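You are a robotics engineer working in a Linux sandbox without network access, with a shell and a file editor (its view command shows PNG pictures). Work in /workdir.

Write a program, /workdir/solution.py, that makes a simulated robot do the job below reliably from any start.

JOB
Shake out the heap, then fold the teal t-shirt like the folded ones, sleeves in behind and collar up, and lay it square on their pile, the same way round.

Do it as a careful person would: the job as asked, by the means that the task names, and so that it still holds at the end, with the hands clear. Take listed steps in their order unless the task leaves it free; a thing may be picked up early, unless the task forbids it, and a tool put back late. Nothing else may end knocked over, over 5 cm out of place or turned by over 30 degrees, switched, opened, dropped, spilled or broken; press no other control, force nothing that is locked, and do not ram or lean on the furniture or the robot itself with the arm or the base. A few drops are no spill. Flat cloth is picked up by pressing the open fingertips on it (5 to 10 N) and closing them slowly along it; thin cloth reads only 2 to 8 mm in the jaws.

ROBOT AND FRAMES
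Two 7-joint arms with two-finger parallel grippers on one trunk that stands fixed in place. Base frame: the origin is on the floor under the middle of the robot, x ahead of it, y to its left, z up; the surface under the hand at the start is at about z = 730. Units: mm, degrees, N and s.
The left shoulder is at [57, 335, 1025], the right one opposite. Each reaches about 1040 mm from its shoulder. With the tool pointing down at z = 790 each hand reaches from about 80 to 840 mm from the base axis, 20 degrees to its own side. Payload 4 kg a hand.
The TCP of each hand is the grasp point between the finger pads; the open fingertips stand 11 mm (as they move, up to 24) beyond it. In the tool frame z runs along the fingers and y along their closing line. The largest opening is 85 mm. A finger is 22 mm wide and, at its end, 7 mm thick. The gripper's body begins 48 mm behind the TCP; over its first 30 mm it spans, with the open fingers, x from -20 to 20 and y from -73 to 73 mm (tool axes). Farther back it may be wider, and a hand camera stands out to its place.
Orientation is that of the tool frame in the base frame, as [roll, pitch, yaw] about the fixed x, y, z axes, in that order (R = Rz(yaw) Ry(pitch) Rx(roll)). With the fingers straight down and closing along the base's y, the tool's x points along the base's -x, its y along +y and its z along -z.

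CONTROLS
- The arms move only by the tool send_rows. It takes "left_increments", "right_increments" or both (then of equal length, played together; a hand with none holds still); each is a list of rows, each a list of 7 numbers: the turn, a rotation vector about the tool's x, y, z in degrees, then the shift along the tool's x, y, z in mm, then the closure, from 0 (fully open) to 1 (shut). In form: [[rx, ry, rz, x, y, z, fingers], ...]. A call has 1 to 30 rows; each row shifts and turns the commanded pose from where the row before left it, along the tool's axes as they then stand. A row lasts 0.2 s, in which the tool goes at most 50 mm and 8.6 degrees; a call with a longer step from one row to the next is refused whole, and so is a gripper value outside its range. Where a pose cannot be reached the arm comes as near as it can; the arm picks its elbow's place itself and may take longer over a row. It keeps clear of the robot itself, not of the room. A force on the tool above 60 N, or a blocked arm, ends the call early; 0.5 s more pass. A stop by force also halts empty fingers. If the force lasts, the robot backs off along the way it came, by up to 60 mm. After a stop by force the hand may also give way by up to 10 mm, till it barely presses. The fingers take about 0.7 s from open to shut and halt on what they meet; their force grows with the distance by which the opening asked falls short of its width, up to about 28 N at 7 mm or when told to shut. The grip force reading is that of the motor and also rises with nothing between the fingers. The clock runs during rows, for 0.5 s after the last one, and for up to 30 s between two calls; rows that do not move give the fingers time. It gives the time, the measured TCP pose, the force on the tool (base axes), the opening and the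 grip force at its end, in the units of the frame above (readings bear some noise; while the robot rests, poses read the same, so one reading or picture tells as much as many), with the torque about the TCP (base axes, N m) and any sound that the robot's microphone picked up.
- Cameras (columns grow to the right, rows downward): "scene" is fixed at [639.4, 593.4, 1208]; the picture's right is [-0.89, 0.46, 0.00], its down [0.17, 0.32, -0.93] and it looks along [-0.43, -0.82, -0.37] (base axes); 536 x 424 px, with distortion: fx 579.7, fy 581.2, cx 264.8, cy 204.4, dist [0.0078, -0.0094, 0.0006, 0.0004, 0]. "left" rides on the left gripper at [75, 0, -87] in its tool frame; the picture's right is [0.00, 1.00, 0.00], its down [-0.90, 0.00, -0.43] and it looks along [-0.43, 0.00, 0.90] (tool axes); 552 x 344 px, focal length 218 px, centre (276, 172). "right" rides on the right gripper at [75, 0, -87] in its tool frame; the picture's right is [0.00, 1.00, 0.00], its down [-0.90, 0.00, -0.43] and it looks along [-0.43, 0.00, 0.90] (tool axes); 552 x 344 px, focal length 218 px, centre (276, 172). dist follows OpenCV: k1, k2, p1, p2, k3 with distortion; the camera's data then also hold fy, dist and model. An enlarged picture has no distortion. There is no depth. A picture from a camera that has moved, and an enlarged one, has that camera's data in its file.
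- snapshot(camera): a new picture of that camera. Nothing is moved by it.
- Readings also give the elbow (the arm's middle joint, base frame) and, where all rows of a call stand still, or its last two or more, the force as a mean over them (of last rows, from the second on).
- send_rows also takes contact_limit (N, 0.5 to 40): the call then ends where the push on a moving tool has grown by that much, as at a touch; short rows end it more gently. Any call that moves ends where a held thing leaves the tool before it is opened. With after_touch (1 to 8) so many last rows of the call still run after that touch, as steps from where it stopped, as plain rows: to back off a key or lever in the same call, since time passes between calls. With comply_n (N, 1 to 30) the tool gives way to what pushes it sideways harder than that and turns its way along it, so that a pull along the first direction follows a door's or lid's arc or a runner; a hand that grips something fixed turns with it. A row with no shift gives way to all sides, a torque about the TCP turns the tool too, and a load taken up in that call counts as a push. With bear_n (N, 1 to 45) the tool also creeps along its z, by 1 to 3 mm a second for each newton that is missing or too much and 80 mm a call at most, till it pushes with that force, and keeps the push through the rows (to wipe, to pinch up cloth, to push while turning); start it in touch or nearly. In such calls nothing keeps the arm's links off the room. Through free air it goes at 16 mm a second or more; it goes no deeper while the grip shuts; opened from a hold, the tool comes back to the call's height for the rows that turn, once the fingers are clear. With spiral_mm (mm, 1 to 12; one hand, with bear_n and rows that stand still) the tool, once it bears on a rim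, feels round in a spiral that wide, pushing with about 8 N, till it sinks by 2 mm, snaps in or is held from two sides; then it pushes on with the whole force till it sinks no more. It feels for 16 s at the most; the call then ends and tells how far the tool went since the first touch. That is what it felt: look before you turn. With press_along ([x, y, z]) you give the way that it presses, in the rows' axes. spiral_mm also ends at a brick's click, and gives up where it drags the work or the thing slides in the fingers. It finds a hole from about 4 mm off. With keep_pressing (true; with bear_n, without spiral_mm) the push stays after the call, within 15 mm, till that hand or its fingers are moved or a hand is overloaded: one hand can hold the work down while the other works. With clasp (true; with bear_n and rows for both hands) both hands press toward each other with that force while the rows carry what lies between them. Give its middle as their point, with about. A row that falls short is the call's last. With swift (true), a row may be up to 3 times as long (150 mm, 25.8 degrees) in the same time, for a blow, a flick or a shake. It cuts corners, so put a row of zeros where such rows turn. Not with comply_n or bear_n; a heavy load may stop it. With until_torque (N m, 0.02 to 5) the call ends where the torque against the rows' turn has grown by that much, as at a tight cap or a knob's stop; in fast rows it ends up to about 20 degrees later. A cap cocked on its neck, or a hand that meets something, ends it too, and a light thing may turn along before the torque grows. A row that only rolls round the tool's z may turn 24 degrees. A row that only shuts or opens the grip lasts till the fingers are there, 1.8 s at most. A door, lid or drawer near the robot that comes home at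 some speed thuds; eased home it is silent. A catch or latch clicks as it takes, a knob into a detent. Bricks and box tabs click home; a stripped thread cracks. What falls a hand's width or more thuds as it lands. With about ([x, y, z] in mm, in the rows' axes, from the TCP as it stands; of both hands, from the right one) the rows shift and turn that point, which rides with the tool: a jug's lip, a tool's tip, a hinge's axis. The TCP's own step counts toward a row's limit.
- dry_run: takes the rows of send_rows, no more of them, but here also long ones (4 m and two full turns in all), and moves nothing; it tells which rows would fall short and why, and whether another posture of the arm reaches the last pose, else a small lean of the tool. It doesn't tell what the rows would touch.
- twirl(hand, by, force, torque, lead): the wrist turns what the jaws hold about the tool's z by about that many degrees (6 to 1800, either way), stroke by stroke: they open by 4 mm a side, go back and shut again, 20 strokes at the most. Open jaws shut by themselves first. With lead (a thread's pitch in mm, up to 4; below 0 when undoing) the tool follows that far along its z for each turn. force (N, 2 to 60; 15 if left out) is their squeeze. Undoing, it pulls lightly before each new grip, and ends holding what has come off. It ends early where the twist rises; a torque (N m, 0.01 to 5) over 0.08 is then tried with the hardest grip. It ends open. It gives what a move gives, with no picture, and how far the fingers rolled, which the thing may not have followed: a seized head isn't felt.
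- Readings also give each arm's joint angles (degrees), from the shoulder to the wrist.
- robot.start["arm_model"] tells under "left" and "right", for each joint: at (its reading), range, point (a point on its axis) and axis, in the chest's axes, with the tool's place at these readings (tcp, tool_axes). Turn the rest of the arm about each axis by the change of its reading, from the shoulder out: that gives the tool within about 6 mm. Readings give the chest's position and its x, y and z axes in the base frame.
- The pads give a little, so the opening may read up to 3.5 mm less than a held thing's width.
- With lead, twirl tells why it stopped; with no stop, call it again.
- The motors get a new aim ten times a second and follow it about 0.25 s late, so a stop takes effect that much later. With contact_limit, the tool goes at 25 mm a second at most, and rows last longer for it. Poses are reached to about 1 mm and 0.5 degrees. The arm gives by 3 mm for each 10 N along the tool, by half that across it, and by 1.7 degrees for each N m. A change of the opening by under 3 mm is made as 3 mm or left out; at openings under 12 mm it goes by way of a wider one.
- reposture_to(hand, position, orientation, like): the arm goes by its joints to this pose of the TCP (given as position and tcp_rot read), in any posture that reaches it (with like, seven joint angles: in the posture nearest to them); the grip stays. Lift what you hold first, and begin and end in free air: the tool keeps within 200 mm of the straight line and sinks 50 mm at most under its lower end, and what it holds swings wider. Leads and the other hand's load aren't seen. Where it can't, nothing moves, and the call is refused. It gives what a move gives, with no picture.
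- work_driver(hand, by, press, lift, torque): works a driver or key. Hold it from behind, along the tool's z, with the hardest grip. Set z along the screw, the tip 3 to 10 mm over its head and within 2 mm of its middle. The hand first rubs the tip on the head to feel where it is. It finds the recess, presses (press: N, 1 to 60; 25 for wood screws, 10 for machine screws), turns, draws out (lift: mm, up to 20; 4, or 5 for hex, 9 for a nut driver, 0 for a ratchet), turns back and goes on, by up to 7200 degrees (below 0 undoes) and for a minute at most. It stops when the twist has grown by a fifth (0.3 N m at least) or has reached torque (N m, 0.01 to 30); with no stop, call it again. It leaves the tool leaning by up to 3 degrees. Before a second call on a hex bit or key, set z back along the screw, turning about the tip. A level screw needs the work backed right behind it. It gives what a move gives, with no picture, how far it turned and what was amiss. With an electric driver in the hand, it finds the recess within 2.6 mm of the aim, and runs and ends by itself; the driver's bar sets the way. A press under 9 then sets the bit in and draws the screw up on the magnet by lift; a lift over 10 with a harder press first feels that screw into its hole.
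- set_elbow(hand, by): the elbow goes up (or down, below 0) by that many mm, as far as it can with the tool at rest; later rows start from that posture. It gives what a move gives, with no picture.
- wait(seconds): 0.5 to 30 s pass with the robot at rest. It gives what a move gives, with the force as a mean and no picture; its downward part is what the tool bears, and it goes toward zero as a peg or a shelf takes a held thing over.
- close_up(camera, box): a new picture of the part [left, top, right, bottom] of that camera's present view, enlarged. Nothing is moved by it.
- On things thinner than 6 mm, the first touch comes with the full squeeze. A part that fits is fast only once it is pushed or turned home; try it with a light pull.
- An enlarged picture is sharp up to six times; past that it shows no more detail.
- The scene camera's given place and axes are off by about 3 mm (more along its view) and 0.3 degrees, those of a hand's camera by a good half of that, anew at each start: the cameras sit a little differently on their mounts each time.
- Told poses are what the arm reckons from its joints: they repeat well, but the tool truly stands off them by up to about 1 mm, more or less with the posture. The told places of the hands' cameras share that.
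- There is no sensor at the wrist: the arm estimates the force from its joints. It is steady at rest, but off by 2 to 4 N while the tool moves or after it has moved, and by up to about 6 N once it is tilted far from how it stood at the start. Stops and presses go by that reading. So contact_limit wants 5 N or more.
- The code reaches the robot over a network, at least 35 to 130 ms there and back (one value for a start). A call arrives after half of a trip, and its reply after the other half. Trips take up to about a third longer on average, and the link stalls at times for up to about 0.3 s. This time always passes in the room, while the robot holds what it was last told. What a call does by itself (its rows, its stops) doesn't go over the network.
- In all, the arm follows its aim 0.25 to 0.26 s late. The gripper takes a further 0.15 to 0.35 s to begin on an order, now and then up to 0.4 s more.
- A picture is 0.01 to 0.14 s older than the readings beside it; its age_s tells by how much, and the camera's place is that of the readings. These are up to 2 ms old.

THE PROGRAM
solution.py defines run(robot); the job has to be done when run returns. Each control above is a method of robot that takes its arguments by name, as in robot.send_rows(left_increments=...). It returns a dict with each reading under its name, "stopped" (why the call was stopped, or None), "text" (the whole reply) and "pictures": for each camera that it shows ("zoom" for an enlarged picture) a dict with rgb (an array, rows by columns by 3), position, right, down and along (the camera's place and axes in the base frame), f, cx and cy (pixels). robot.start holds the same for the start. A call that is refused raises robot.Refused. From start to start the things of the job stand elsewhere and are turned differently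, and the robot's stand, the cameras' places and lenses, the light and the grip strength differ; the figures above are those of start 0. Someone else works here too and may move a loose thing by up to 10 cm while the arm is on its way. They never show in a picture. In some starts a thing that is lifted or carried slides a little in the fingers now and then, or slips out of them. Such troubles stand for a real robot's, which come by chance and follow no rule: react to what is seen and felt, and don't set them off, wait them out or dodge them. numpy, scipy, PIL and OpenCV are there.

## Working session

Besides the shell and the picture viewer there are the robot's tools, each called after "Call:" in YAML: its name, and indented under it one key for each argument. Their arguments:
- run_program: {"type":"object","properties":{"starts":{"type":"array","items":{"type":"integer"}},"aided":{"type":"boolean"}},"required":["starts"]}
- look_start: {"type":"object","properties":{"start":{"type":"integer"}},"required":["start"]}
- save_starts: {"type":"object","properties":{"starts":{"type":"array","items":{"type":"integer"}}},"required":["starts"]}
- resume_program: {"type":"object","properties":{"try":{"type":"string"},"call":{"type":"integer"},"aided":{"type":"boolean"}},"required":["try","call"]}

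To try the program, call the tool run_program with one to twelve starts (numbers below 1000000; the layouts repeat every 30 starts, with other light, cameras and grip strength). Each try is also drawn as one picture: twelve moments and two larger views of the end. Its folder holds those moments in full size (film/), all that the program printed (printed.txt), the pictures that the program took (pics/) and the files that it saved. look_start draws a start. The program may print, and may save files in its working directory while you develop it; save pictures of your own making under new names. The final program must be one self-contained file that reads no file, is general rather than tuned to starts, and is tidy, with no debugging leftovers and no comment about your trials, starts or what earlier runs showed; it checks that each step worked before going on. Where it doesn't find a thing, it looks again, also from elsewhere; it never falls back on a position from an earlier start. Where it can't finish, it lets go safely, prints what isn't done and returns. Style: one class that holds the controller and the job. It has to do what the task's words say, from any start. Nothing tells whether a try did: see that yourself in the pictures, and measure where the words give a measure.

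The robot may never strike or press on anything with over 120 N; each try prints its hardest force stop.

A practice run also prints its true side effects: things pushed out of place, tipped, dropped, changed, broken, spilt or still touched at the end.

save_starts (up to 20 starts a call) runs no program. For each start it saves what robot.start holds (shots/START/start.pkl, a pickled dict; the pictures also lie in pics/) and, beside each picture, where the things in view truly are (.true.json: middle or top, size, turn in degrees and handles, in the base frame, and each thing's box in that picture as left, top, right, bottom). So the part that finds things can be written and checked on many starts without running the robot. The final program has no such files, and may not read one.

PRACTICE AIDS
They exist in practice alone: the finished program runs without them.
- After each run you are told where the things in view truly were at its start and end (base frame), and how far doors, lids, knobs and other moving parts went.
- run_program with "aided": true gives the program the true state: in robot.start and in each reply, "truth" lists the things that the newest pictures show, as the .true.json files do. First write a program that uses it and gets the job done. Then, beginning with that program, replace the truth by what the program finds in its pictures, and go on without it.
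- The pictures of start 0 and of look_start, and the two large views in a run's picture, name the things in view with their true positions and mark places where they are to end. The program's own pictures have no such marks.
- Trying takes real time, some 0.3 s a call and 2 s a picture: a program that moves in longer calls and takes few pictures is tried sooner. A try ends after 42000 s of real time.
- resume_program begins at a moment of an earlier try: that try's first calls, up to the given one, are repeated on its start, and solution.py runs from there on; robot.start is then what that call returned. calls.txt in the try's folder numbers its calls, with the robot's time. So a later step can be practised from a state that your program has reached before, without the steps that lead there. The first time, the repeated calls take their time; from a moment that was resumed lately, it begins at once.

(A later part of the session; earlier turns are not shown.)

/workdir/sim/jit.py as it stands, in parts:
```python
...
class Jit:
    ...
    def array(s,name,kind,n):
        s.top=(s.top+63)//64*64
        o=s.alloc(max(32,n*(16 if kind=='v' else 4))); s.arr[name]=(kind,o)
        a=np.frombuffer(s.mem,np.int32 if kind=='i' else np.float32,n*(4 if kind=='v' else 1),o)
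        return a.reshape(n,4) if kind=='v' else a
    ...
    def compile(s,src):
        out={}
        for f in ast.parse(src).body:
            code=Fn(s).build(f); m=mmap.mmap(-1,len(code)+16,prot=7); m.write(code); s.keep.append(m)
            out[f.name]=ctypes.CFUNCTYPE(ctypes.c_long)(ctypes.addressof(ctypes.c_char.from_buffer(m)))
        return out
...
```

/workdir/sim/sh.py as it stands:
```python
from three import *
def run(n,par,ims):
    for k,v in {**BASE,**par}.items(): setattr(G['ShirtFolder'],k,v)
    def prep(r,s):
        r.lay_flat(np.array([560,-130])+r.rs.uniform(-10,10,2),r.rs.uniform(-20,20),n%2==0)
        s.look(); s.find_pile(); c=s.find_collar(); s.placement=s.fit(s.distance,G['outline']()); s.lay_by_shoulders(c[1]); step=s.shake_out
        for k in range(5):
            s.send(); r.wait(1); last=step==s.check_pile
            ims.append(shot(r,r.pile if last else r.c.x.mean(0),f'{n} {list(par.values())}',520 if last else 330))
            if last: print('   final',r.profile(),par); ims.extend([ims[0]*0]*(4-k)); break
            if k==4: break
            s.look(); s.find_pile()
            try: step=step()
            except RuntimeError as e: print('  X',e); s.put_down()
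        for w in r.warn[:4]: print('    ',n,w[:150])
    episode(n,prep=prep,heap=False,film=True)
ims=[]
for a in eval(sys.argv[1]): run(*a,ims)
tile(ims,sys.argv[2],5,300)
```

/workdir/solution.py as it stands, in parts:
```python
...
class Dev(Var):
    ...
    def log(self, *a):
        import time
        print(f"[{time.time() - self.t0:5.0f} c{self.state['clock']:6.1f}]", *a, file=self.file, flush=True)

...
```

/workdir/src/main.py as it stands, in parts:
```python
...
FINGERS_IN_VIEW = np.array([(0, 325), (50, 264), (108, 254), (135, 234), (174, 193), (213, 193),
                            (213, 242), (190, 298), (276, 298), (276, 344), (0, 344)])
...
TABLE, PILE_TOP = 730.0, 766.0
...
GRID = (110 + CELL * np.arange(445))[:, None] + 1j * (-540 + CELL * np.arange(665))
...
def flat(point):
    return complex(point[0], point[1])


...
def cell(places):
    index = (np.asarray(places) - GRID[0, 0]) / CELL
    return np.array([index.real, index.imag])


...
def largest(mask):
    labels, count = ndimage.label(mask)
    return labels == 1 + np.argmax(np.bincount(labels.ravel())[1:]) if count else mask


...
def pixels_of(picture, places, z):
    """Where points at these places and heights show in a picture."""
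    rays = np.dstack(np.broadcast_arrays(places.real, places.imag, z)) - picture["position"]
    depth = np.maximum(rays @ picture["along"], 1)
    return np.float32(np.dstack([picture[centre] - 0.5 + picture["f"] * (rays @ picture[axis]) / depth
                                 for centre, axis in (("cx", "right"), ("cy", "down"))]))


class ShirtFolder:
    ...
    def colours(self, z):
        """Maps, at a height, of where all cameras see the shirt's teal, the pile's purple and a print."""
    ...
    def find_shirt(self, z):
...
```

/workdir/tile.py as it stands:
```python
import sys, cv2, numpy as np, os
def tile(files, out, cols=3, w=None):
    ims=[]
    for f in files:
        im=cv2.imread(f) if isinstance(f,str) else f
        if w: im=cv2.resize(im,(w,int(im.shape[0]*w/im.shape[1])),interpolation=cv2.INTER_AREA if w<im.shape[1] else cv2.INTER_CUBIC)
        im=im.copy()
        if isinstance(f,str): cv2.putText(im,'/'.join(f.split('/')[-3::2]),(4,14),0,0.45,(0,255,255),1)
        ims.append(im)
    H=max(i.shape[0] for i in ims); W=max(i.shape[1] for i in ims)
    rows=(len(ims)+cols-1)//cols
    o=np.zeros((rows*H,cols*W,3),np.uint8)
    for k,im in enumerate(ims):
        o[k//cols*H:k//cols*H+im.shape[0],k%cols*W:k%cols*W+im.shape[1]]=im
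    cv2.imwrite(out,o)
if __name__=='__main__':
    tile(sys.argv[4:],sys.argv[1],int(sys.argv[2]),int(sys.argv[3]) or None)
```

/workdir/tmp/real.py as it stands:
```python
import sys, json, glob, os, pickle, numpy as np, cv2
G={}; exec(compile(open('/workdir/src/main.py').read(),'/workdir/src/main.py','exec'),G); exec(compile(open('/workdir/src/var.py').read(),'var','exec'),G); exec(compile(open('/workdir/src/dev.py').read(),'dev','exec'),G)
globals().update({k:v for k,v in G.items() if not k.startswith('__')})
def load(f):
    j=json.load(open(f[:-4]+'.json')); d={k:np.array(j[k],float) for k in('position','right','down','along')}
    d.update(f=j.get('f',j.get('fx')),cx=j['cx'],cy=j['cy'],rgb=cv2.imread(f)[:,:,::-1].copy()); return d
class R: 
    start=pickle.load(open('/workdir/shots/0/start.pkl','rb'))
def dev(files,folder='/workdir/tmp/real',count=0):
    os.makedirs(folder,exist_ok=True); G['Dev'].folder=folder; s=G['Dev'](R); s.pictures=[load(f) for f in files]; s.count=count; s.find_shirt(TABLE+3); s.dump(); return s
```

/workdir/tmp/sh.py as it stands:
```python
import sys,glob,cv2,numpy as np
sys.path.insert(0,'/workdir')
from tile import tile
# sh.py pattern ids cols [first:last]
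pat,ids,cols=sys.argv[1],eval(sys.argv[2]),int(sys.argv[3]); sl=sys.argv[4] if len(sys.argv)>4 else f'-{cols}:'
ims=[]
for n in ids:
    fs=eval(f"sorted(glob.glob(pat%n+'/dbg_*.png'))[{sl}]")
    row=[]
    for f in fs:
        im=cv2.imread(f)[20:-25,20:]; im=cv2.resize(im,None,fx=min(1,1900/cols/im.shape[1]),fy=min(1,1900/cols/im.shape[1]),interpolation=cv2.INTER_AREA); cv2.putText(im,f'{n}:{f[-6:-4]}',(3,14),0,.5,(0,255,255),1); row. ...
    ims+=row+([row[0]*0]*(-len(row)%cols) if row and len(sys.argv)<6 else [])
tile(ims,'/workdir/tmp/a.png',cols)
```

View /workdir/tmp/a.png

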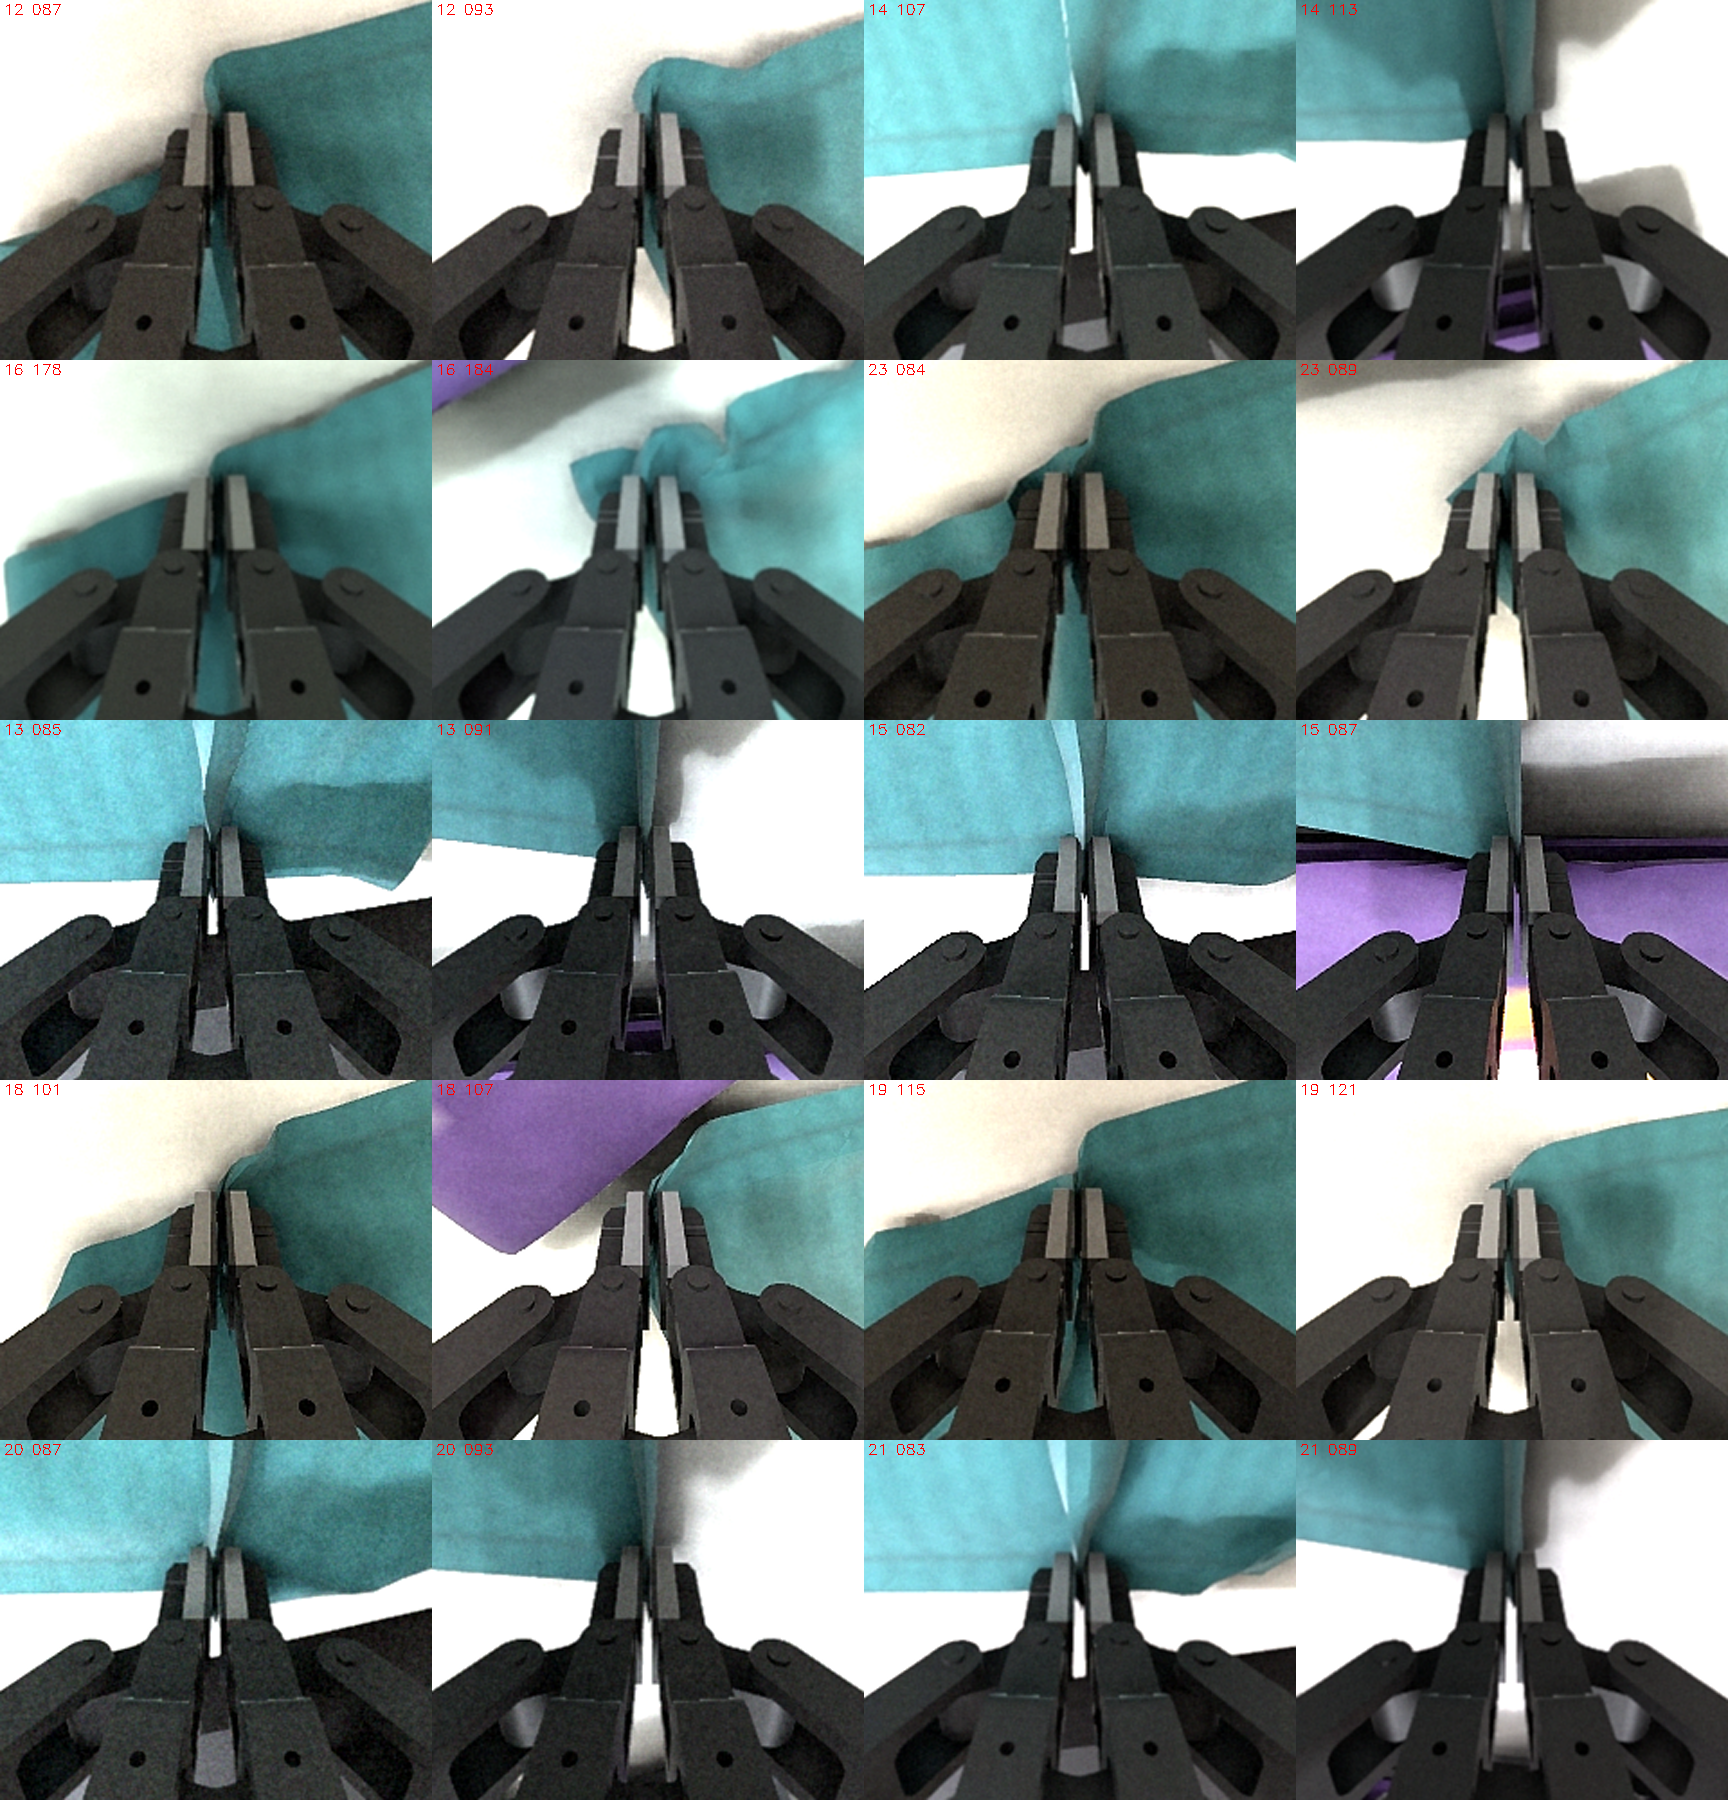

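```bash
cd /workdir; cat > tmp/pw.py <<'E'
import sys,glob,re,collections
out=collections.defaultdict(list)
for run in sys.argv[1:]:
  for d in sorted(glob.glob(f'runs/{run}_start*'),key=lambda s:int(s.split('start')[1])):
    try: L=open(d+'/log.txt').read().split('\n')
    except: continue
    kind=None; cur=None
    for l in L:
        m=re.search(r'>> (lay_by_\w+|fold_\w+|lay_on_pile)',l)
        if m: kind=m.group(1)
        if '>> pinch' in l: cur=[]; out[(run,kind)].append((d.split('start')[1],cur))
        if 'bear_n' in l and cur is not None:
            cur.append([(float(w),int(g),int(p.split(',')[0]),int(p.split(',')[2])) for p,w,g in re.findall(r'\| [lr] (\S+) e\S+ F\S+ w(\S+) g(\S+)',l)])
for k,v in out.items():
    if k[1]=='lay_by_diagonal': continue
    print(k)
    for h in(0,1): print('  ','LR'[h],' '.join(f"{n}:"+'>'.join(f'{c[h][0]}@{c[h][1]}' for c in cur[:1]+cur[1:][-1:])+('f' if cur[0][h][2]>780 else '') for n,cur in v if cur))
E
python3 tmp/pw.py 011 012; grep -n "inset" runs/011_start0/solution.py | head
```

```text
('011', 'lay_by_shoulders')
   L 0:4.8@28>4.8@28 1:3.6@8>2.7@38 1:2.7@39>2.7@39f 1:3.6@7>2.7@40 2:7.7@20 3:3.2@25 4:4.5@6>4.0@8 5:4.0@5>3.2@26 6:3.7@14 7:4.0@5>2.9@39 8:6.8@16 9:6.8@25 10:5.2@5>3.6@25
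   R 0:4.4@6>3.5@28 1:7.1@28>7.1@28 1:4.1@8>2.0@39 1:2.7@12>2.7@13f 2:3.5@10 3:6.4@14 4:4.5@22>4.5@22 5:4.0@6>3.2@26 6:3.7@14 7:3.2@38>3.2@38 8:6.5@21 9:6.4@28 10:6.3@15>6.3@15
('011', 'lay_by_hem')
   L 0:3.5@28 1:4.1@39>4.1@38 2:4.0@11 2:4.4@38 3:4.9@7>4.3@7 4:5.2@15>5.2@15 5:4.8@17>4.8@18 6:3.7@8>2.7@43 6:3.7@44 7:4.5@36 8:4.9@8>4.1@26 8:4.9@6>4.1@26 9:3.5@14 10:6.1@20>6.3@20 11:6.8@12
   R 0:5.9@19 1:4.8@8>4.4@10 2:7.3@16 2:4.0@13 3:4.9@16>4.9@16 4:6.5@10>6.0@11 5:4.8@8>4.0@26f 6:4.1@43>4.1@43 6:6.5@13 7:6.1@31 8:4.9@5>2.7@26 8:3.5@6>3.5@5 9:4.0@23 10:4.8@4>3.6@25 11:3.6@22
('011', 'fold_first_side')
   L 0:4.8@7>3.5@28f 3:3.2@9>2.9@24 3:3.2@10 4:5.2@4>3.5@21 5:4.4@21>4.0@26f 6:3.7@7>2.0@43 6:3.1@19 7:5.1@15f 8:3.5@22>3.5@26 9:4.0@12 10:4.0@26>4.0@25 11:4.4@23>4.4@22
   R 0:4.0@27>4.0@28 3:4.1@25>4.1@25f 3:4.1@25f 4:4.5@8>3.5@22f 5:4.8@5>3.2@26 6:2.7@7>2.4@43f 6:2.4@43f 7:3.5@39 8:4.3@6>3.2@26f 9:4.4@12f 10:4.4@6>4.0@8f 11:4.4@6>2.8@23f
('011', 'fold_second_side')
   L 5:4.0@5>2.9@12 5:2.5@12 5:2.5@26 6:4.1@43 7:2.4@13 7:2.9@6>2.4@39 7:2.4@8>1.9@38 11:4.8@4>3.6@6
   R 5:4.8@8>3.6@25 5:3.6@26 5:3.6@26 6:4.4@17 7:4.0@12 7:4.0@12>4.0@13 7:4.0@12>4.0@12 11:5.2@6>4.0@22
('011', 'lay_on_pile')
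   L 5:5.1@4>2.5@26 6:4.8@7>3.1@43 7:5.1@10 11:6.4@4>3.2@23
   R 5:6.8@7>5.1@19 6:3.7@15>3.7@14 7:3.2@16 11:8.4@10>6.4@18
('012', 'lay_by_shoulders')
   L 12:3.9@7>3.6@20 13:4.4@8>3.6@23 14:3.6@11 15:3.6@14 16:6.1@2>4.6@4 17:3.8@11>3.8@12 17:7.3@33 17:5.6@6>3.5@38 18:4.0@10 19:4.8@5>3.3@22 20:3.9@9>3.1@37 21:4.5@10>3.5@30 23:4.0@9>3.6@27
   R 12:5.6@3>4.5@6 13:3.6@24>3.6@24 14:6.9@20 15:3.6@13 16:3.4@12>3.4@23 17:4.5@8>3.1@39 17:3.8@38 17:4.5@8>3.1@38 18:3.6@32 19:4.1@7>3.7@22 20:3.9@10>3.9@10 21:6.3@18>6.3@18 23:3.6@6>2.9@27
('012', 'lay_by_hem')
   L 12:4.8@20 13:3.2@24>3.2@24 14:4.5@10>4.5@10 15:4.0@10>4.0@10 16:7.2@9>6.8@14 17:3.8@10 17:3.5@39f 17:6.6@13 18:3.2@10>2.3@32 18:4.8@15>4.4@32f 19:3.3@22>3.3@22f 20:4.5@7>3.9@11 21:4.5@30>4.5@29 23:4.9@7>3.6@27f
   R 12:5.3@20f 13:5.2@6>3.2@6 14:4.8@5>3.6@36 15:4.4@9>3.6@12 16:6.1@12>6.1@12 17:3.8@14f 17:3.1@38f 17:3.5@39 18:6.4@27>6.4@27 18:4.4@10>4.4@11 19:6.3@8>3.7@22f 20:5.3@9>3.9@37 21:5.2@5>3.5@30 23:5.9@10>5.9@11
('012', 'fold_first_side')
   L 12:4.8@8>3.9@20f 13:2.8@5>2.4@24 14:3.6@35 15:2.4@10>2.0@45 16:5.7@6>4.6@23f 18:3.6@8>2.9@32f 19:4.1@6>2.2@22f 20:2.8@6>2.5@37 21:4.5@4>2.8@8 23:4.3@6>4.0@9f
   R 12:5.6@6>3.6@20 13:4.8@7>3.6@24f 14:3.9@17f 15:4.4@13>4.4@14f 16:4.6@8>3.4@23 18:4.0@7>3.2@32 19:4.4@6>4.4@7 20:4.8@9>4.5@9f 21:4.5@10>3.5@30f 23:3.6@10>3.6@10
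('012', 'fold_second_side')
   L 12:3.9@3>3.1@4 13:2.8@5>2.4@24 14:3.9@35 15:2.8@10>2.0@45 16:4.2@23>4.2@23 18:2.9@4>2.3@13 19:2.2@22>2.2@21 20:2.8@8>2.5@15 21:2.8@5>2.4@11 23:4.9@6>4.0@9
   R 12:6.4@5>3.1@20 13:5.2@5>4.0@10 14:4.5@12 15:4.4@16>4.4@15 16:4.6@7>3.4@23 18:4.4@7>3.2@32 19:6.3@5>3.7@22 20:3.1@37>3.1@37 21:4.9@13>3.5@30 23:4.0@16>3.6@27
('012', 'lay_on_pile')
   L 12:5.6@4>3.6@20 13:2.4@24 14:2.1@36 15:2.8@6>2.4@16 16:6.8@5>4.6@7 18:5.6@6>3.2@6 19:3.7@22>3.7@22 20:6.4@14>6.4@13 21:5.2@7>4.5@9 23:5.2@6>3.2@26
   R 12:5.3@14>5.3@14 13:3.2@24 14:4.8@36 15:3.2@10>3.2@10 16:4.6@4>2.7@23 18:6.4@12>6.4@12 19:5.5@4>4.4@7 20:5.3@10>3.6@37 21:3.8@30>3.8@30 23:5.9@7>3.6@27
337:    def grip_near(self, hand, place, yaw, radius=120, inset=10, track=None):
340:        Their middles stay inset from the edge that they close along. With track the place is sought in that direction.
345:        for pad in np.add.outer([inset, -inset], [0.5j * JAW + 3j, -0.5j * JAW - 3j]).flat:
704:        grips = self.two_grips(right, left, 90, inset=self.INSET)
738:        return self.two_grips(*ends, inset=self.INSET, track=self.placement[1])
```

```bash
cd /workdir; grep -c -E "empty|left the|leaves" runs/*/log.txt | grep -v ":0"; grep -E "XX|!!" runs/012_start*/log.txt | sed -E 's/\[[^]]*\]//' | cut -c1-210 | sort | uniq -c | sort -rn | head -20; echo; grep -n -B7 -A3 "XX" runs/012_start17/log.txt | sed -E 's/ el[-0-9,]+//g' | cut -c1-230 | head -50; python3 tmp/sh.py runs/012_start%d "[17]" 5 "0:30"
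```

```text
runs/007_start3/log.txt:2
runs/007_start8/log.txt:2
     76 runs/012_start17/log.txt:      !! hardest press of base, trunk or arm so far: 67 N
     32 runs/012_start17/log.txt:      !! stops so far: 1
     29 runs/012_start17/log.txt:      !! stops so far: 2, the hardest at 76 N
     15 runs/012_start17/log.txt:      !! stops so far: 3, the hardest at 118 N
      2 runs/012_start23/log.txt:      !! stopped in row 3 (left hand): the force on the tool changed by as much as was asked; the commanded pose now lies on the row's line, as far along as the tool got
      2 runs/012_start17/log.txt:      !! stopped in row 6 (left hand): the force on the tool changed by as much as was asked; the commanded pose now lies on the row's line, as far along as the tool got
      1 runs/012_start23/log.txt:      !! stopped in row 6 (right hand): the force on the tool changed by as much as was asked; the commanded pose now lies on the row's line, as far along as the tool got
      1 runs/012_start20/log.txt:      !! stopped in row 7 (right hand): the force on the tool changed by as much as was asked; the commanded pose now lies on the row's line, as far along as the tool got
      1 runs/012_start20/log.txt:      !! stopped in row 3 (left hand): the force on the tool changed by as much as was asked; the commanded pose now lies on the row's line, as far along as the tool got
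      1 runs/012_start19/log.txt:      !! stopped in row 5 (left hand): the force on the tool changed by as much as was asked; the commanded pose now lies on the row's line, as far along as the tool got
      1 runs/012_start19/log.txt:      !! stopped in row 4 (right hand): the force on the tool changed by as much as was asked; the commanded pose now lies on the row's line, as far along as the tool got
      1 runs/012_start19/log.txt:      !! stopped in row 3 (left hand): the force on the tool changed by as much as was asked; the commanded pose now lies on the row's line, as far along as the tool got
      1 runs/012_start18/log.txt:      !! stopped in row 7 (left hand): the force on the tool changed by as much as was asked; the commanded pose now lies on the row's line, as far along as the tool got
      1 runs/012_start17/log.txt:      !! the right upper arm leant on something, up to 68 N
      1 runs/012_start17/log.txt:      !! the right upper arm leant on something, up to 34 N
      1 runs/012_start17/log.txt:      !! stopped in row 7 (left hand): the force on the tool changed by as much as was asked; the commanded pose now lies on the row's line, as far along as the tool got
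      1 runs/012_start17/log.txt:      !! stopped in row 19 (left hand): the force on the tool passed its limit at 76 N (the readings are from after the stop); the commanded pose is now the measured one
      1 runs/012_start17/log.txt:      !! stopped in row 19 (left hand): the force on the tool passed its limit at 118 N (the readings are from after the stop); the commanded pose is now the measured one
      1 runs/012_start17/log.txt:      !! stopped in row 13 (right hand): the arm was blocked (upper arm on something outside); the commanded pose is now the measured one
      1 runs/012_start16/log.txt:      !! stopped in row 7 (right hand): the force on the tool changed by as much as was asked; the commanded pose now lies on the row's line, as far along as the tool got
```

View /workdir/tmp/a.png

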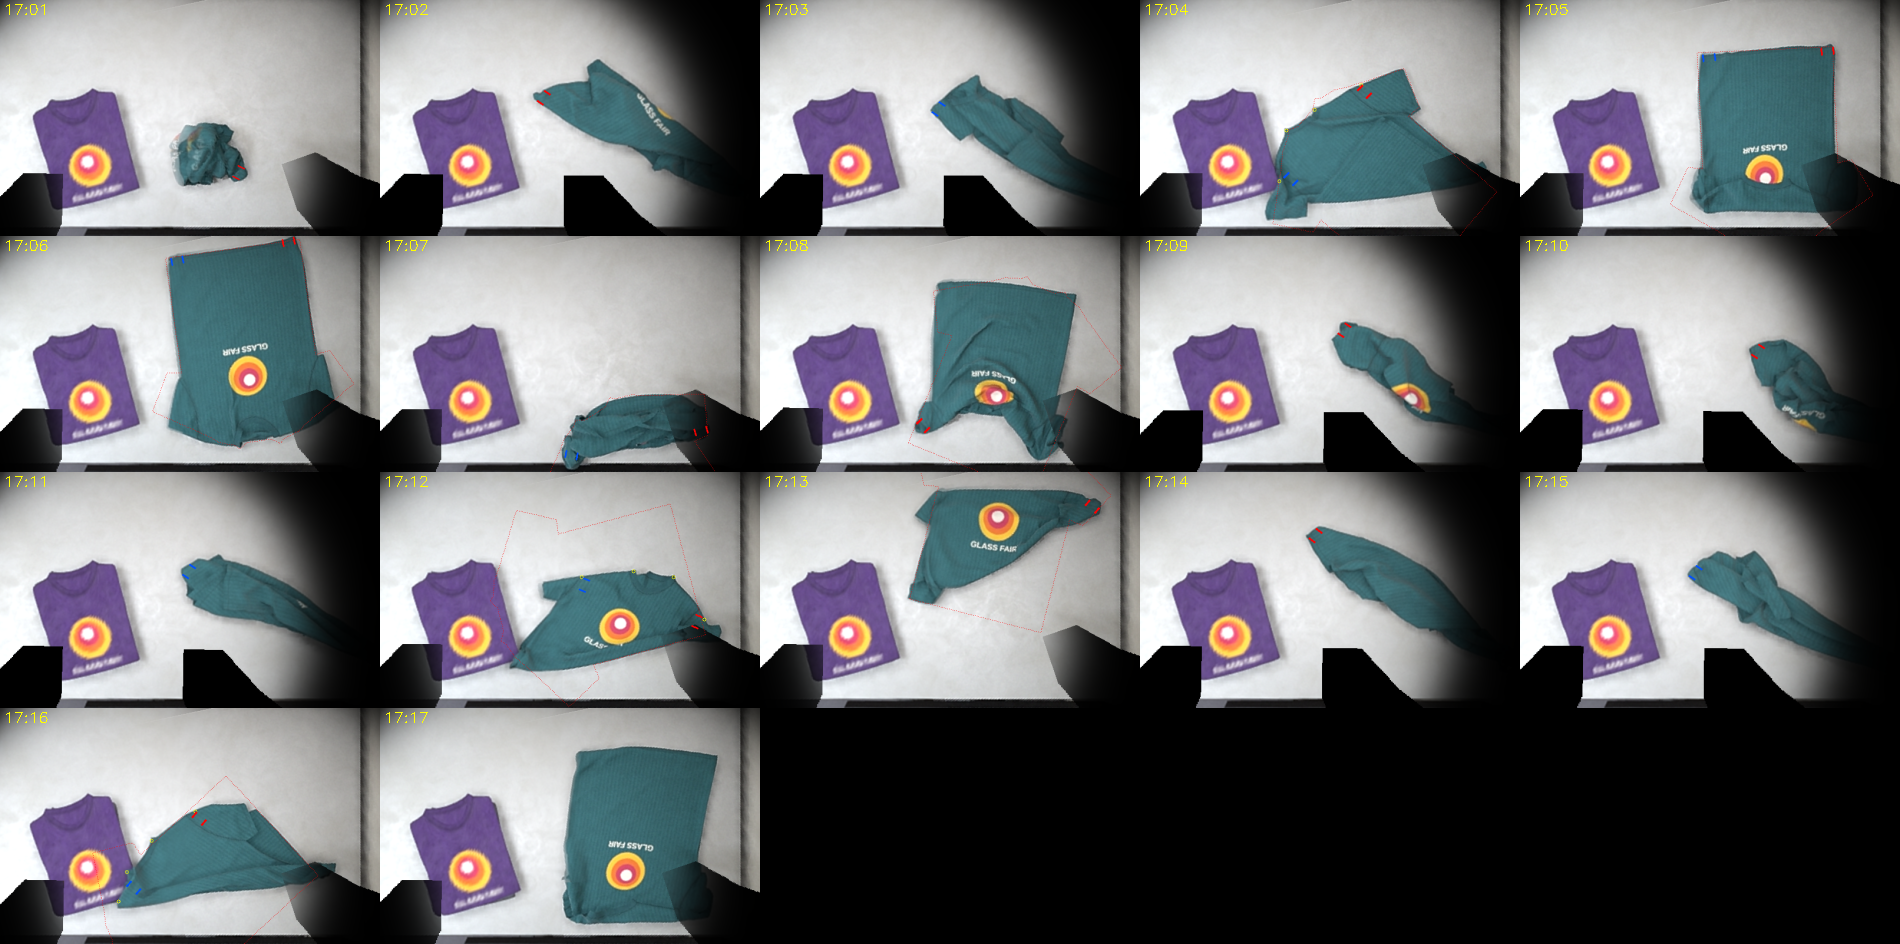

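```bash
cd /workdir; grep -v -E "so far|truth|went|snap" runs/012_start17/log.txt | grep -B4 -A2 -E "leant|passed its|blocked" | sed -E 's/^\[[^]]*\]//' | cut -c1-250 | head -60; cat runs/012_start17/printed.txt | head
```

```text
 sent 4 | l 867,146,762 e1,-0,1 F-3,-1,0 w39.9 g0 q18,76,9,29,3,54,-28 el-1,-8,13 | r 928,-232,760 e0,-0,-0 F-0,-0,-1 w40.2 g0 q6,78,2,28,-6,43,8 el2,-1,6
 sent 11 bear_n | l 874,146,759 e6,0,-4 F-2,-2,6 w3.5 g39 q18,79,9,24,2,57,-29 el3,-7,-5 | r 938,-229,758 e10,3,-2 F-2,-0,7 w3.1 g38 q6,81,2,23,-6,44,7 el5,-1,-11
 >> hang_and_lay ((925-250j), 97, 650, (400), None, 20)
 sent 37 | l 278,87,1411 e0,0,0 F-2,-2,-1 w3.5 g38 q35,-7,-8,50,-5,105,-52 el-7,-5,-1 | r 330,-302,1410 e0,0,0 F-1,0,-2 w3.1 g39 q-112,16,-157,56,32,110,-16 el48,-85,-3
      !! the right upper arm leant on something, up to 68 N
      !! stopped in row 13 (right hand): the arm was blocked (upper arm on something outside); the commanded pose is now the measured one
 >> put_down 
 sent 8 | l 273,92,1542 e-0,0,0 F-1,-3,-1 w40.2 g0 q34,-6,-6,28,-8,106,-53 el-2,-7,-1 | r 325,-305,1541 e-0,-1,-1 F-1,-0,-3 w39.9 g0 q-107,8,-150,21,34,117,-6 el18,-37,-1
      !! the right upper arm leant on something, up to 34 N
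 sent 2 | l 410,330,1340 e0,0,0 F-2,-2,0 w85.0 g0 q8,-6,6,62,1,99,0 el-0,5,-1 | r 411,-81,1340 e-1,-0,0 F-0,1,-1 w85.0 g0 q36,5,1,51,-0,99,-19 el-0,-4,1
 >> shake_out 
--
 sent 8 contact_limit | l 527,395,1189 e0,0,0 F-1,-5,-1 w8.0 g22 q2,23,19,52,-8,105,-86 el5,-25,-1 | r 651,-326,1189 e0,0,0 F-1,6,-2 w3.8 g39 q4,36,16,29,-11,105,36 el1,15,1
      !! stopped in row 6 (left hand): the force on the tool changed by as much as was asked; the commanded pose now lies on the row's line, as far along as the tool got
 taut from 654 at 733
 sent 25 | l 320,311,798 e0,0,0 F0,-2,-0 w38.5 g0 q13,25,12,138,-14,20,-90 el5,-23,-2 | r 438,-408,792 e0,0,0 F0,2,-1 w23.4 g0 q-3,34,13,118,-14,30,58 el7,33,-0
      !! stopped in row 19 (left hand): the force on the tool passed its limit at 76 N (the readings are from after the stop); the commanded pose is now the measured one
 >> put_down 
 sent 8 | l 320,310,933 e0,-1,-1 F-1,0,-1 w39.9 g0 q24,2,20,128,-1,50,-103 el0,-5,-0 | r 440,-407,929 e1,1,1 F1,2,-2 w39.9 g0 q2,18,17,108,-6,54,52 el5,28,-1
--
 sent 6 contact_limit | l 524,411,1190 e0,0,0 F-0,-6,-1 w5.9 g25 q0,23,20,52,-8,105,-84 el6,-26,-1 | r 655,-341,1190 e0,0,0 F-0,6,-3 w2.8 g39 q3,36,16,29,-12,104,38 el-3,15,4
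      !! stopped in row 6 (left hand): the force on the tool changed by as much as was asked; the commanded pose now lies on the row's line, as far along as the tool got
 taut from 688 at 764
 sent 25 | l 312,336,797 e0,0,0 F-3,-1,2 w23.4 g0 q8,25,12,139,-14,20,-84 el4,-26,-1 | r 422,-411,779 e0,0,0 F2,1,-2 w38.1 g0 q-3,34,13,121,-15,26,59 el8,35,-1
      !! stopped in row 19 (left hand): the force on the tool passed its limit at 118 N (the readings are from after the stop); the commanded pose is now the measured one
 >> put_down 
 sent 8 | l 310,336,933 e-0,-0,-0 F-0,-0,-1 w40.2 g0 q18,1,20,129,-0,50,-98 el-1,-2,-1 | r 421,-411,915 e-0,1,-0 F2,0,-2 w39.5 g0 q1,18,17,112,-7,50,53 el5,28,-0
```

```bash
cd /workdir; python3 - <<'E'
import sys,glob,cv2,numpy as np
sys.path.insert(0,'/workdir')
from tile import tile
ims=[]
for n,ks in ((16,range(1,16)),(14,range(2,9)),(19,range(2,8)),(22,[1]),(18,[5,6])):
    for k in ks:
        im=cv2.imread(f'runs/012_start{n}/dbg_{k:02d}.png'); im=cv2.resize(im,None,fx=.47,fy=.47,interpolation=cv2.INTER_AREA); cv2.putText(im,f'{n}:{k}',(3,14),0,.5,(0,0,255),1); ims.append(im)
for c in ('005_left','006_right'):
    ims.append(cv2.resize(cv2.imread(f'runs/012_start22/pics/{c}.png'),ims[0].shape[1::-1],interpolation=cv2.INTER_AREA))
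tile(ims,'tmp/a.png',6)
E
```

```text
(no output)
```

View /workdir/tmp/a.png

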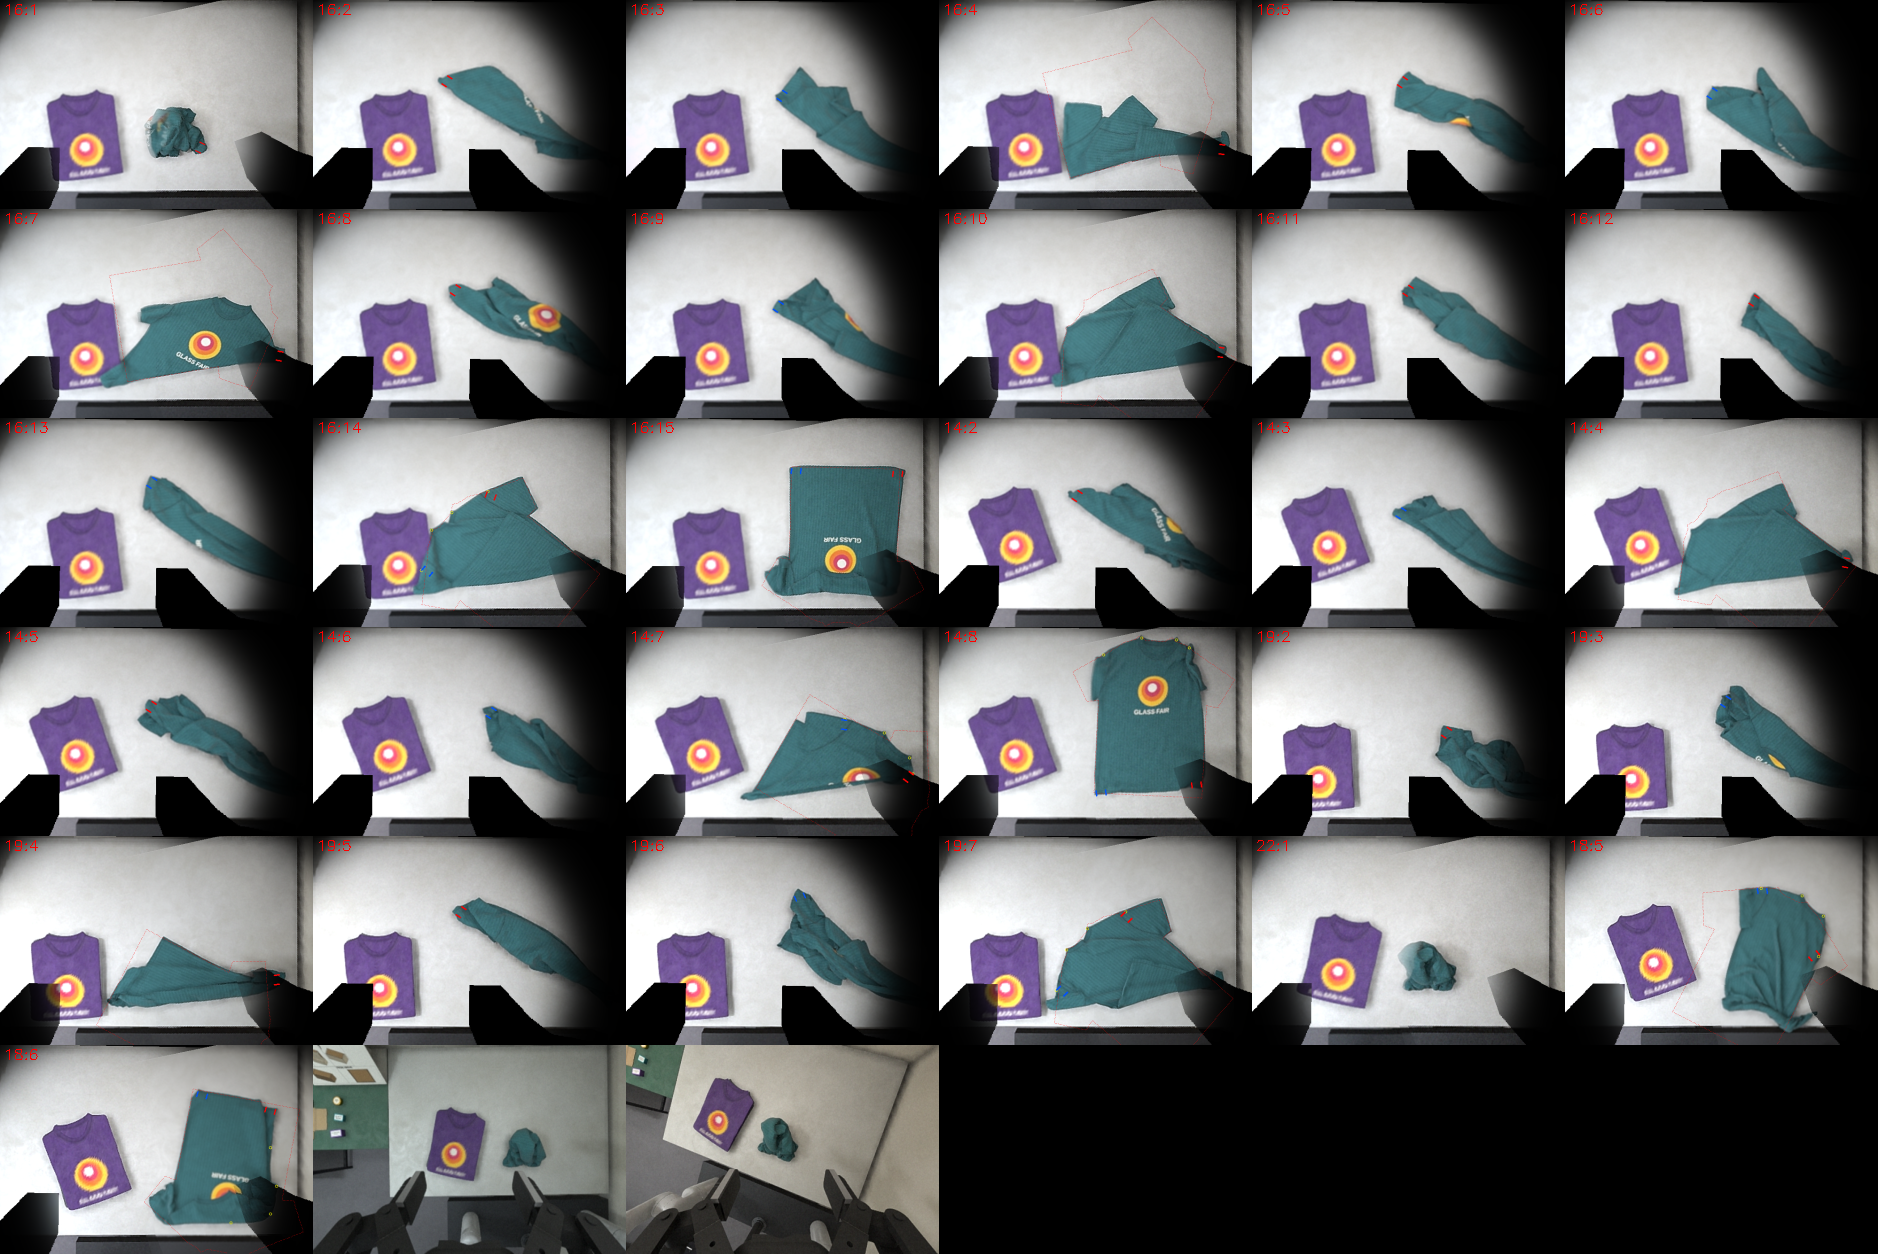

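```bash
cd /workdir; ls -t tmp/*.py | head -20 | tr '\n' ' '; ls shots | tr '\n' ' '; cat > tmp/off.py <<'E'
import sys,glob,cv2,json,re,numpy as np
sys.path.insert(0,'/workdir')
from tile import tile
G={}; exec(compile(open('/workdir/src/main.py').read(),'/workdir/src/main.py','exec'),G); globals().update({k:v for k,v in G.items() if not k.startswith('__')})
def load(f):
    p=json.load(open(f[:-4]+'.json')); p={k:(np.array(v) if isinstance(v,list) else v) for k,v in p.items()}; p['rgb']=cv2.imread(f)[:,:,::-1].copy(); return p
def looks(d):
    """(left,right files, truth dict) of each two-hand look"""
    out=[]
    for f in sorted(glob.glob(d+'/pics/*_left.png'))[1:]:
        k=int(f[-12:-9]); r=f'{d}/pics/{k+1:03d}_right.png'
        try: p=json.load(open(f[:-4]+'.json')); q=json.load(open(r[:-4]+'.json'))
        except: continue
        if p['position'][2]>1300 and q['position'][2]>1300: out.append((f,r))
    T=[eval(l.split('truth ',1)[1]) for l in open(d+'/log.txt') if 'truth {' in l and 'own_corners' in l and 'lies_open' in l]
    return out,T
def blank():
    s=object.__new__(ShirtFolder); s.pile=None; s.mishaps=0; s.lays=0; s.collar_way=0j; return s
def see(fs,z=TABLE+4):
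    s=blank(); s.pictures=[load(f) for f in fs]; s.find_shirt(z); return s
def top(s,z=TABLE+3):
    total,weight=0,1e-6
    clear=cv2.fillPoly(np.ones((344,552),np.float32),[FINGERS_IN_VIEW,FINGERS_IN_VIEW*[-1,1]+[552,0]],0)
    for p in s.pictures:
        px=pixels_of(p,GRID,z); w=(cv2.remap(clear,px,None,cv2.INTER_LINEAR)>.99)*(600/np.hypot(abs(GRID-flat(p['position'])),600))**8
        rgb=cv2.remap(np.float32(p['rgb']),px,None,cv2.INTER_CUBIC); total=total+w[...,None]*rgb*225/np.percentile(rgb,80,axis=(0,1)); weight=weight+w[...,None]
    return np.ascontiguousarray(np.clip(total/weight,0,255).astype('u1')[:,:,::-1])
def mark(im,places,col,r=3):
    for m in np.ravel(places): cv2.circle(im,tuple(int(v) for v in cell(m)[::-1]),r,col,1)
E
python3 - <<'E'
exec(open('/workdir/tmp/off.py').read())
for run in ('011','012'):
  for d in sorted(glob.glob(f'runs/{run}_start*')):
    L,T=looks(d); s=see(L[0]); row=[]
    for p in s.pictures:
        px=pixels_of(p,GRID,760); rgb=cv2.remap(np.float32(p['rgb']),px,None,cv2.INTER_LINEAR); b=rgb.sum(2); t=np.median(rgb[b>np.percentile(b[b>0],55)],0)
        c=json.load(open('sim/piles.json'))[d.split('start')[1]]; pc=complex(*c[:2]); m=abs(GRID-pc-70)<45; r,g,bl=np.median(rgb[m],0)/t; row.append(f'{r:.2f} {g:.2f} {bl:.2f} b-g {bl-g:.2f}')
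    top_=ndimage.binary_fill_holes(largest(ndimage.binary_opening(s.colours(760)[1],iterations=2)))
    print(d[5:],len(L),len(T),row,top_.sum()*4)
E
```

```text
tmp/pw.py tmp/gp.py tmp/st.py tmp/fin2.py tmp/cov.py tmp/main_es.py tmp/e6.py tmp/main_v4.py tmp/fin.py tmp/pk.py tmp/col.py tmp/mkset.py tmp/main_v3.py tmp/main_v2.py tmp/t9.py tmp/seq.py tmp/main_v1.py tmp/real.py tmp/ed.py tmp/sh.py 0 1 10 11 12 13 14 15 16 17 18 19 2 20 21 22 23 24 25 26 27 28 29 3 4 5 6 7 8 9 011_start0 6 6 ['0.49 0.37 0.65 b-g 0.28', '0.49 0.38 0.65 b-g 0.27'] 90644
011_start1 7 7 ['0.48 0.36 0.64 b-g 0.28', '0.50 0.39 0.66 b-g 0.27'] 91968
011_start10 6 6 ['0.49 0.38 0.66 b-g 0.29', '0.54 0.43 0.71 b-g 0.28'] 90728
011_start11 6 6 ['0.48 0.36 0.64 b-g 0.28', '0.49 0.38 0.64 b-g 0.26'] 90952
011_start2 6 6 ['0.47 0.36 0.64 b-g 0.28', '0.49 0.38 0.64 b-g 0.26'] 92052
011_start3 6 6 ['0.49 0.37 0.65 b-g 0.28', '0.50 0.39 0.67 b-g 0.28'] 92128
011_start4 6 6 ['0.51 0.38 0.68 b-g 0.29', '0.52 0.41 0.69 b-g 0.28'] 92608
011_start5 7 7 ['0.50 0.38 0.67 b-g 0.29', '0.50 0.39 0.67 b-g 0.28'] 92148
011_start6 8 8 ['0.49 0.37 0.65 b-g 0.28', '0.51 0.41 0.67 b-g 0.27'] 90024
011_start7 7 7 ['0.49 0.38 0.66 b-g 0.29', '0.50 0.39 0.66 b-g 0.28'] 88976
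011_start8 7 7 ['0.50 0.38 0.66 b-g 0.28', '0.51 0.40 0.67 b-g 0.27'] 89584Traceback (most recent call last):
  File "<stdin>", line 7, in <module>
KeyError: '9'
```

```bash
cd /workdir; cat tmp/col.py | head -40; cat tmp/mkset.py | head -20; python3 - <<'E'
exec(open('/workdir/tmp/off.py').read())
for d in sorted(glob.glob(f'runs/012_start*')):
    L,T=looks(d); s=see(L[0]); raw=s.colours(760)[1]
    top_=ndimage.binary_fill_holes(largest(ndimage.binary_opening(raw,iterations=2)))
    print(d[5:],len(L),len(T),raw.sum()*4,top_.sum()*4)
    if d.endswith('22'):
        im=top(s,760); a=im.copy(); a[raw]=(0,0,255); cv2.imwrite('tmp/a.png',np.hstack([im[::-1,::-1],a[::-1,::-1]]))
E
```

```text
exec(open('/workdir/tmp/real.py').read())
sys.path.insert(0,'/workdir'); from tile import tile
data=pickle.load(open('/workdir/tmp/set.pkl','rb')); ims=[]
s=G['ShirtFolder'](R)
for name,shirt,ink,im in data:
    s.shirt=shirt; s.distance=signed_distance(shirt); c=s.find_collar(); im=im.copy()
    if c:
        cv2.line(im,*[tuple(int(v) for v in cell(p)[::-1]) for p in c[0]],(0,0,255),2)
        for p in c[1]: cv2.circle(im,tuple(int(v) for v in cell(p)[::-1]),6,(0,255,255),-1)
    im=np.ascontiguousarray(im[::-1,::-1][20:-25,130:-20])
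    cv2.putText(im,name,(3,24),0,.8,(0,0,255),2); ims.append(im)
tile(ims,'/workdir/tmp/a.png',8,240)
exec(open('/workdir/tmp/real.py').read())
import re
out=[]
for d in sorted(glob.glob('/workdir/runs/00[68]_start*')):
    rs=sorted(glob.glob(d+'/pics/*_right.png'))[2:]
    for r in rs:
        k=int(os.path.basename(r)[:3]); l=f'{d}/pics/{k-1:03d}_left.png'
        if os.path.exists(l): out.append((d[-9:].replace('_start','').replace('start','').replace('tart','')+f':{k}',[l,r]))
data=[]
for name,fs in out:
    s=dev(fs); data.append((name,s.shirt,s.ink,s.image))
pickle.dump(data,open('/workdir/tmp/set.pkl','wb')); print(len(data))
012_start12 7 7 72788 91268
012_start13 7 7 72024 91700
012_start14 8 8 69172 89360
012_start15 7 7 71516 91116
012_start16 10 10 72576 91620
012_start17 10 10 71148 90868
012_start18 8 8 70944 91140
012_start19 8 8 73256 92232
012_start20 7 7 70064 89948
012_start21 7 7 70300 89804
012_start22 1 1 68828 67040
012_start23 7 7 71736 91424
```

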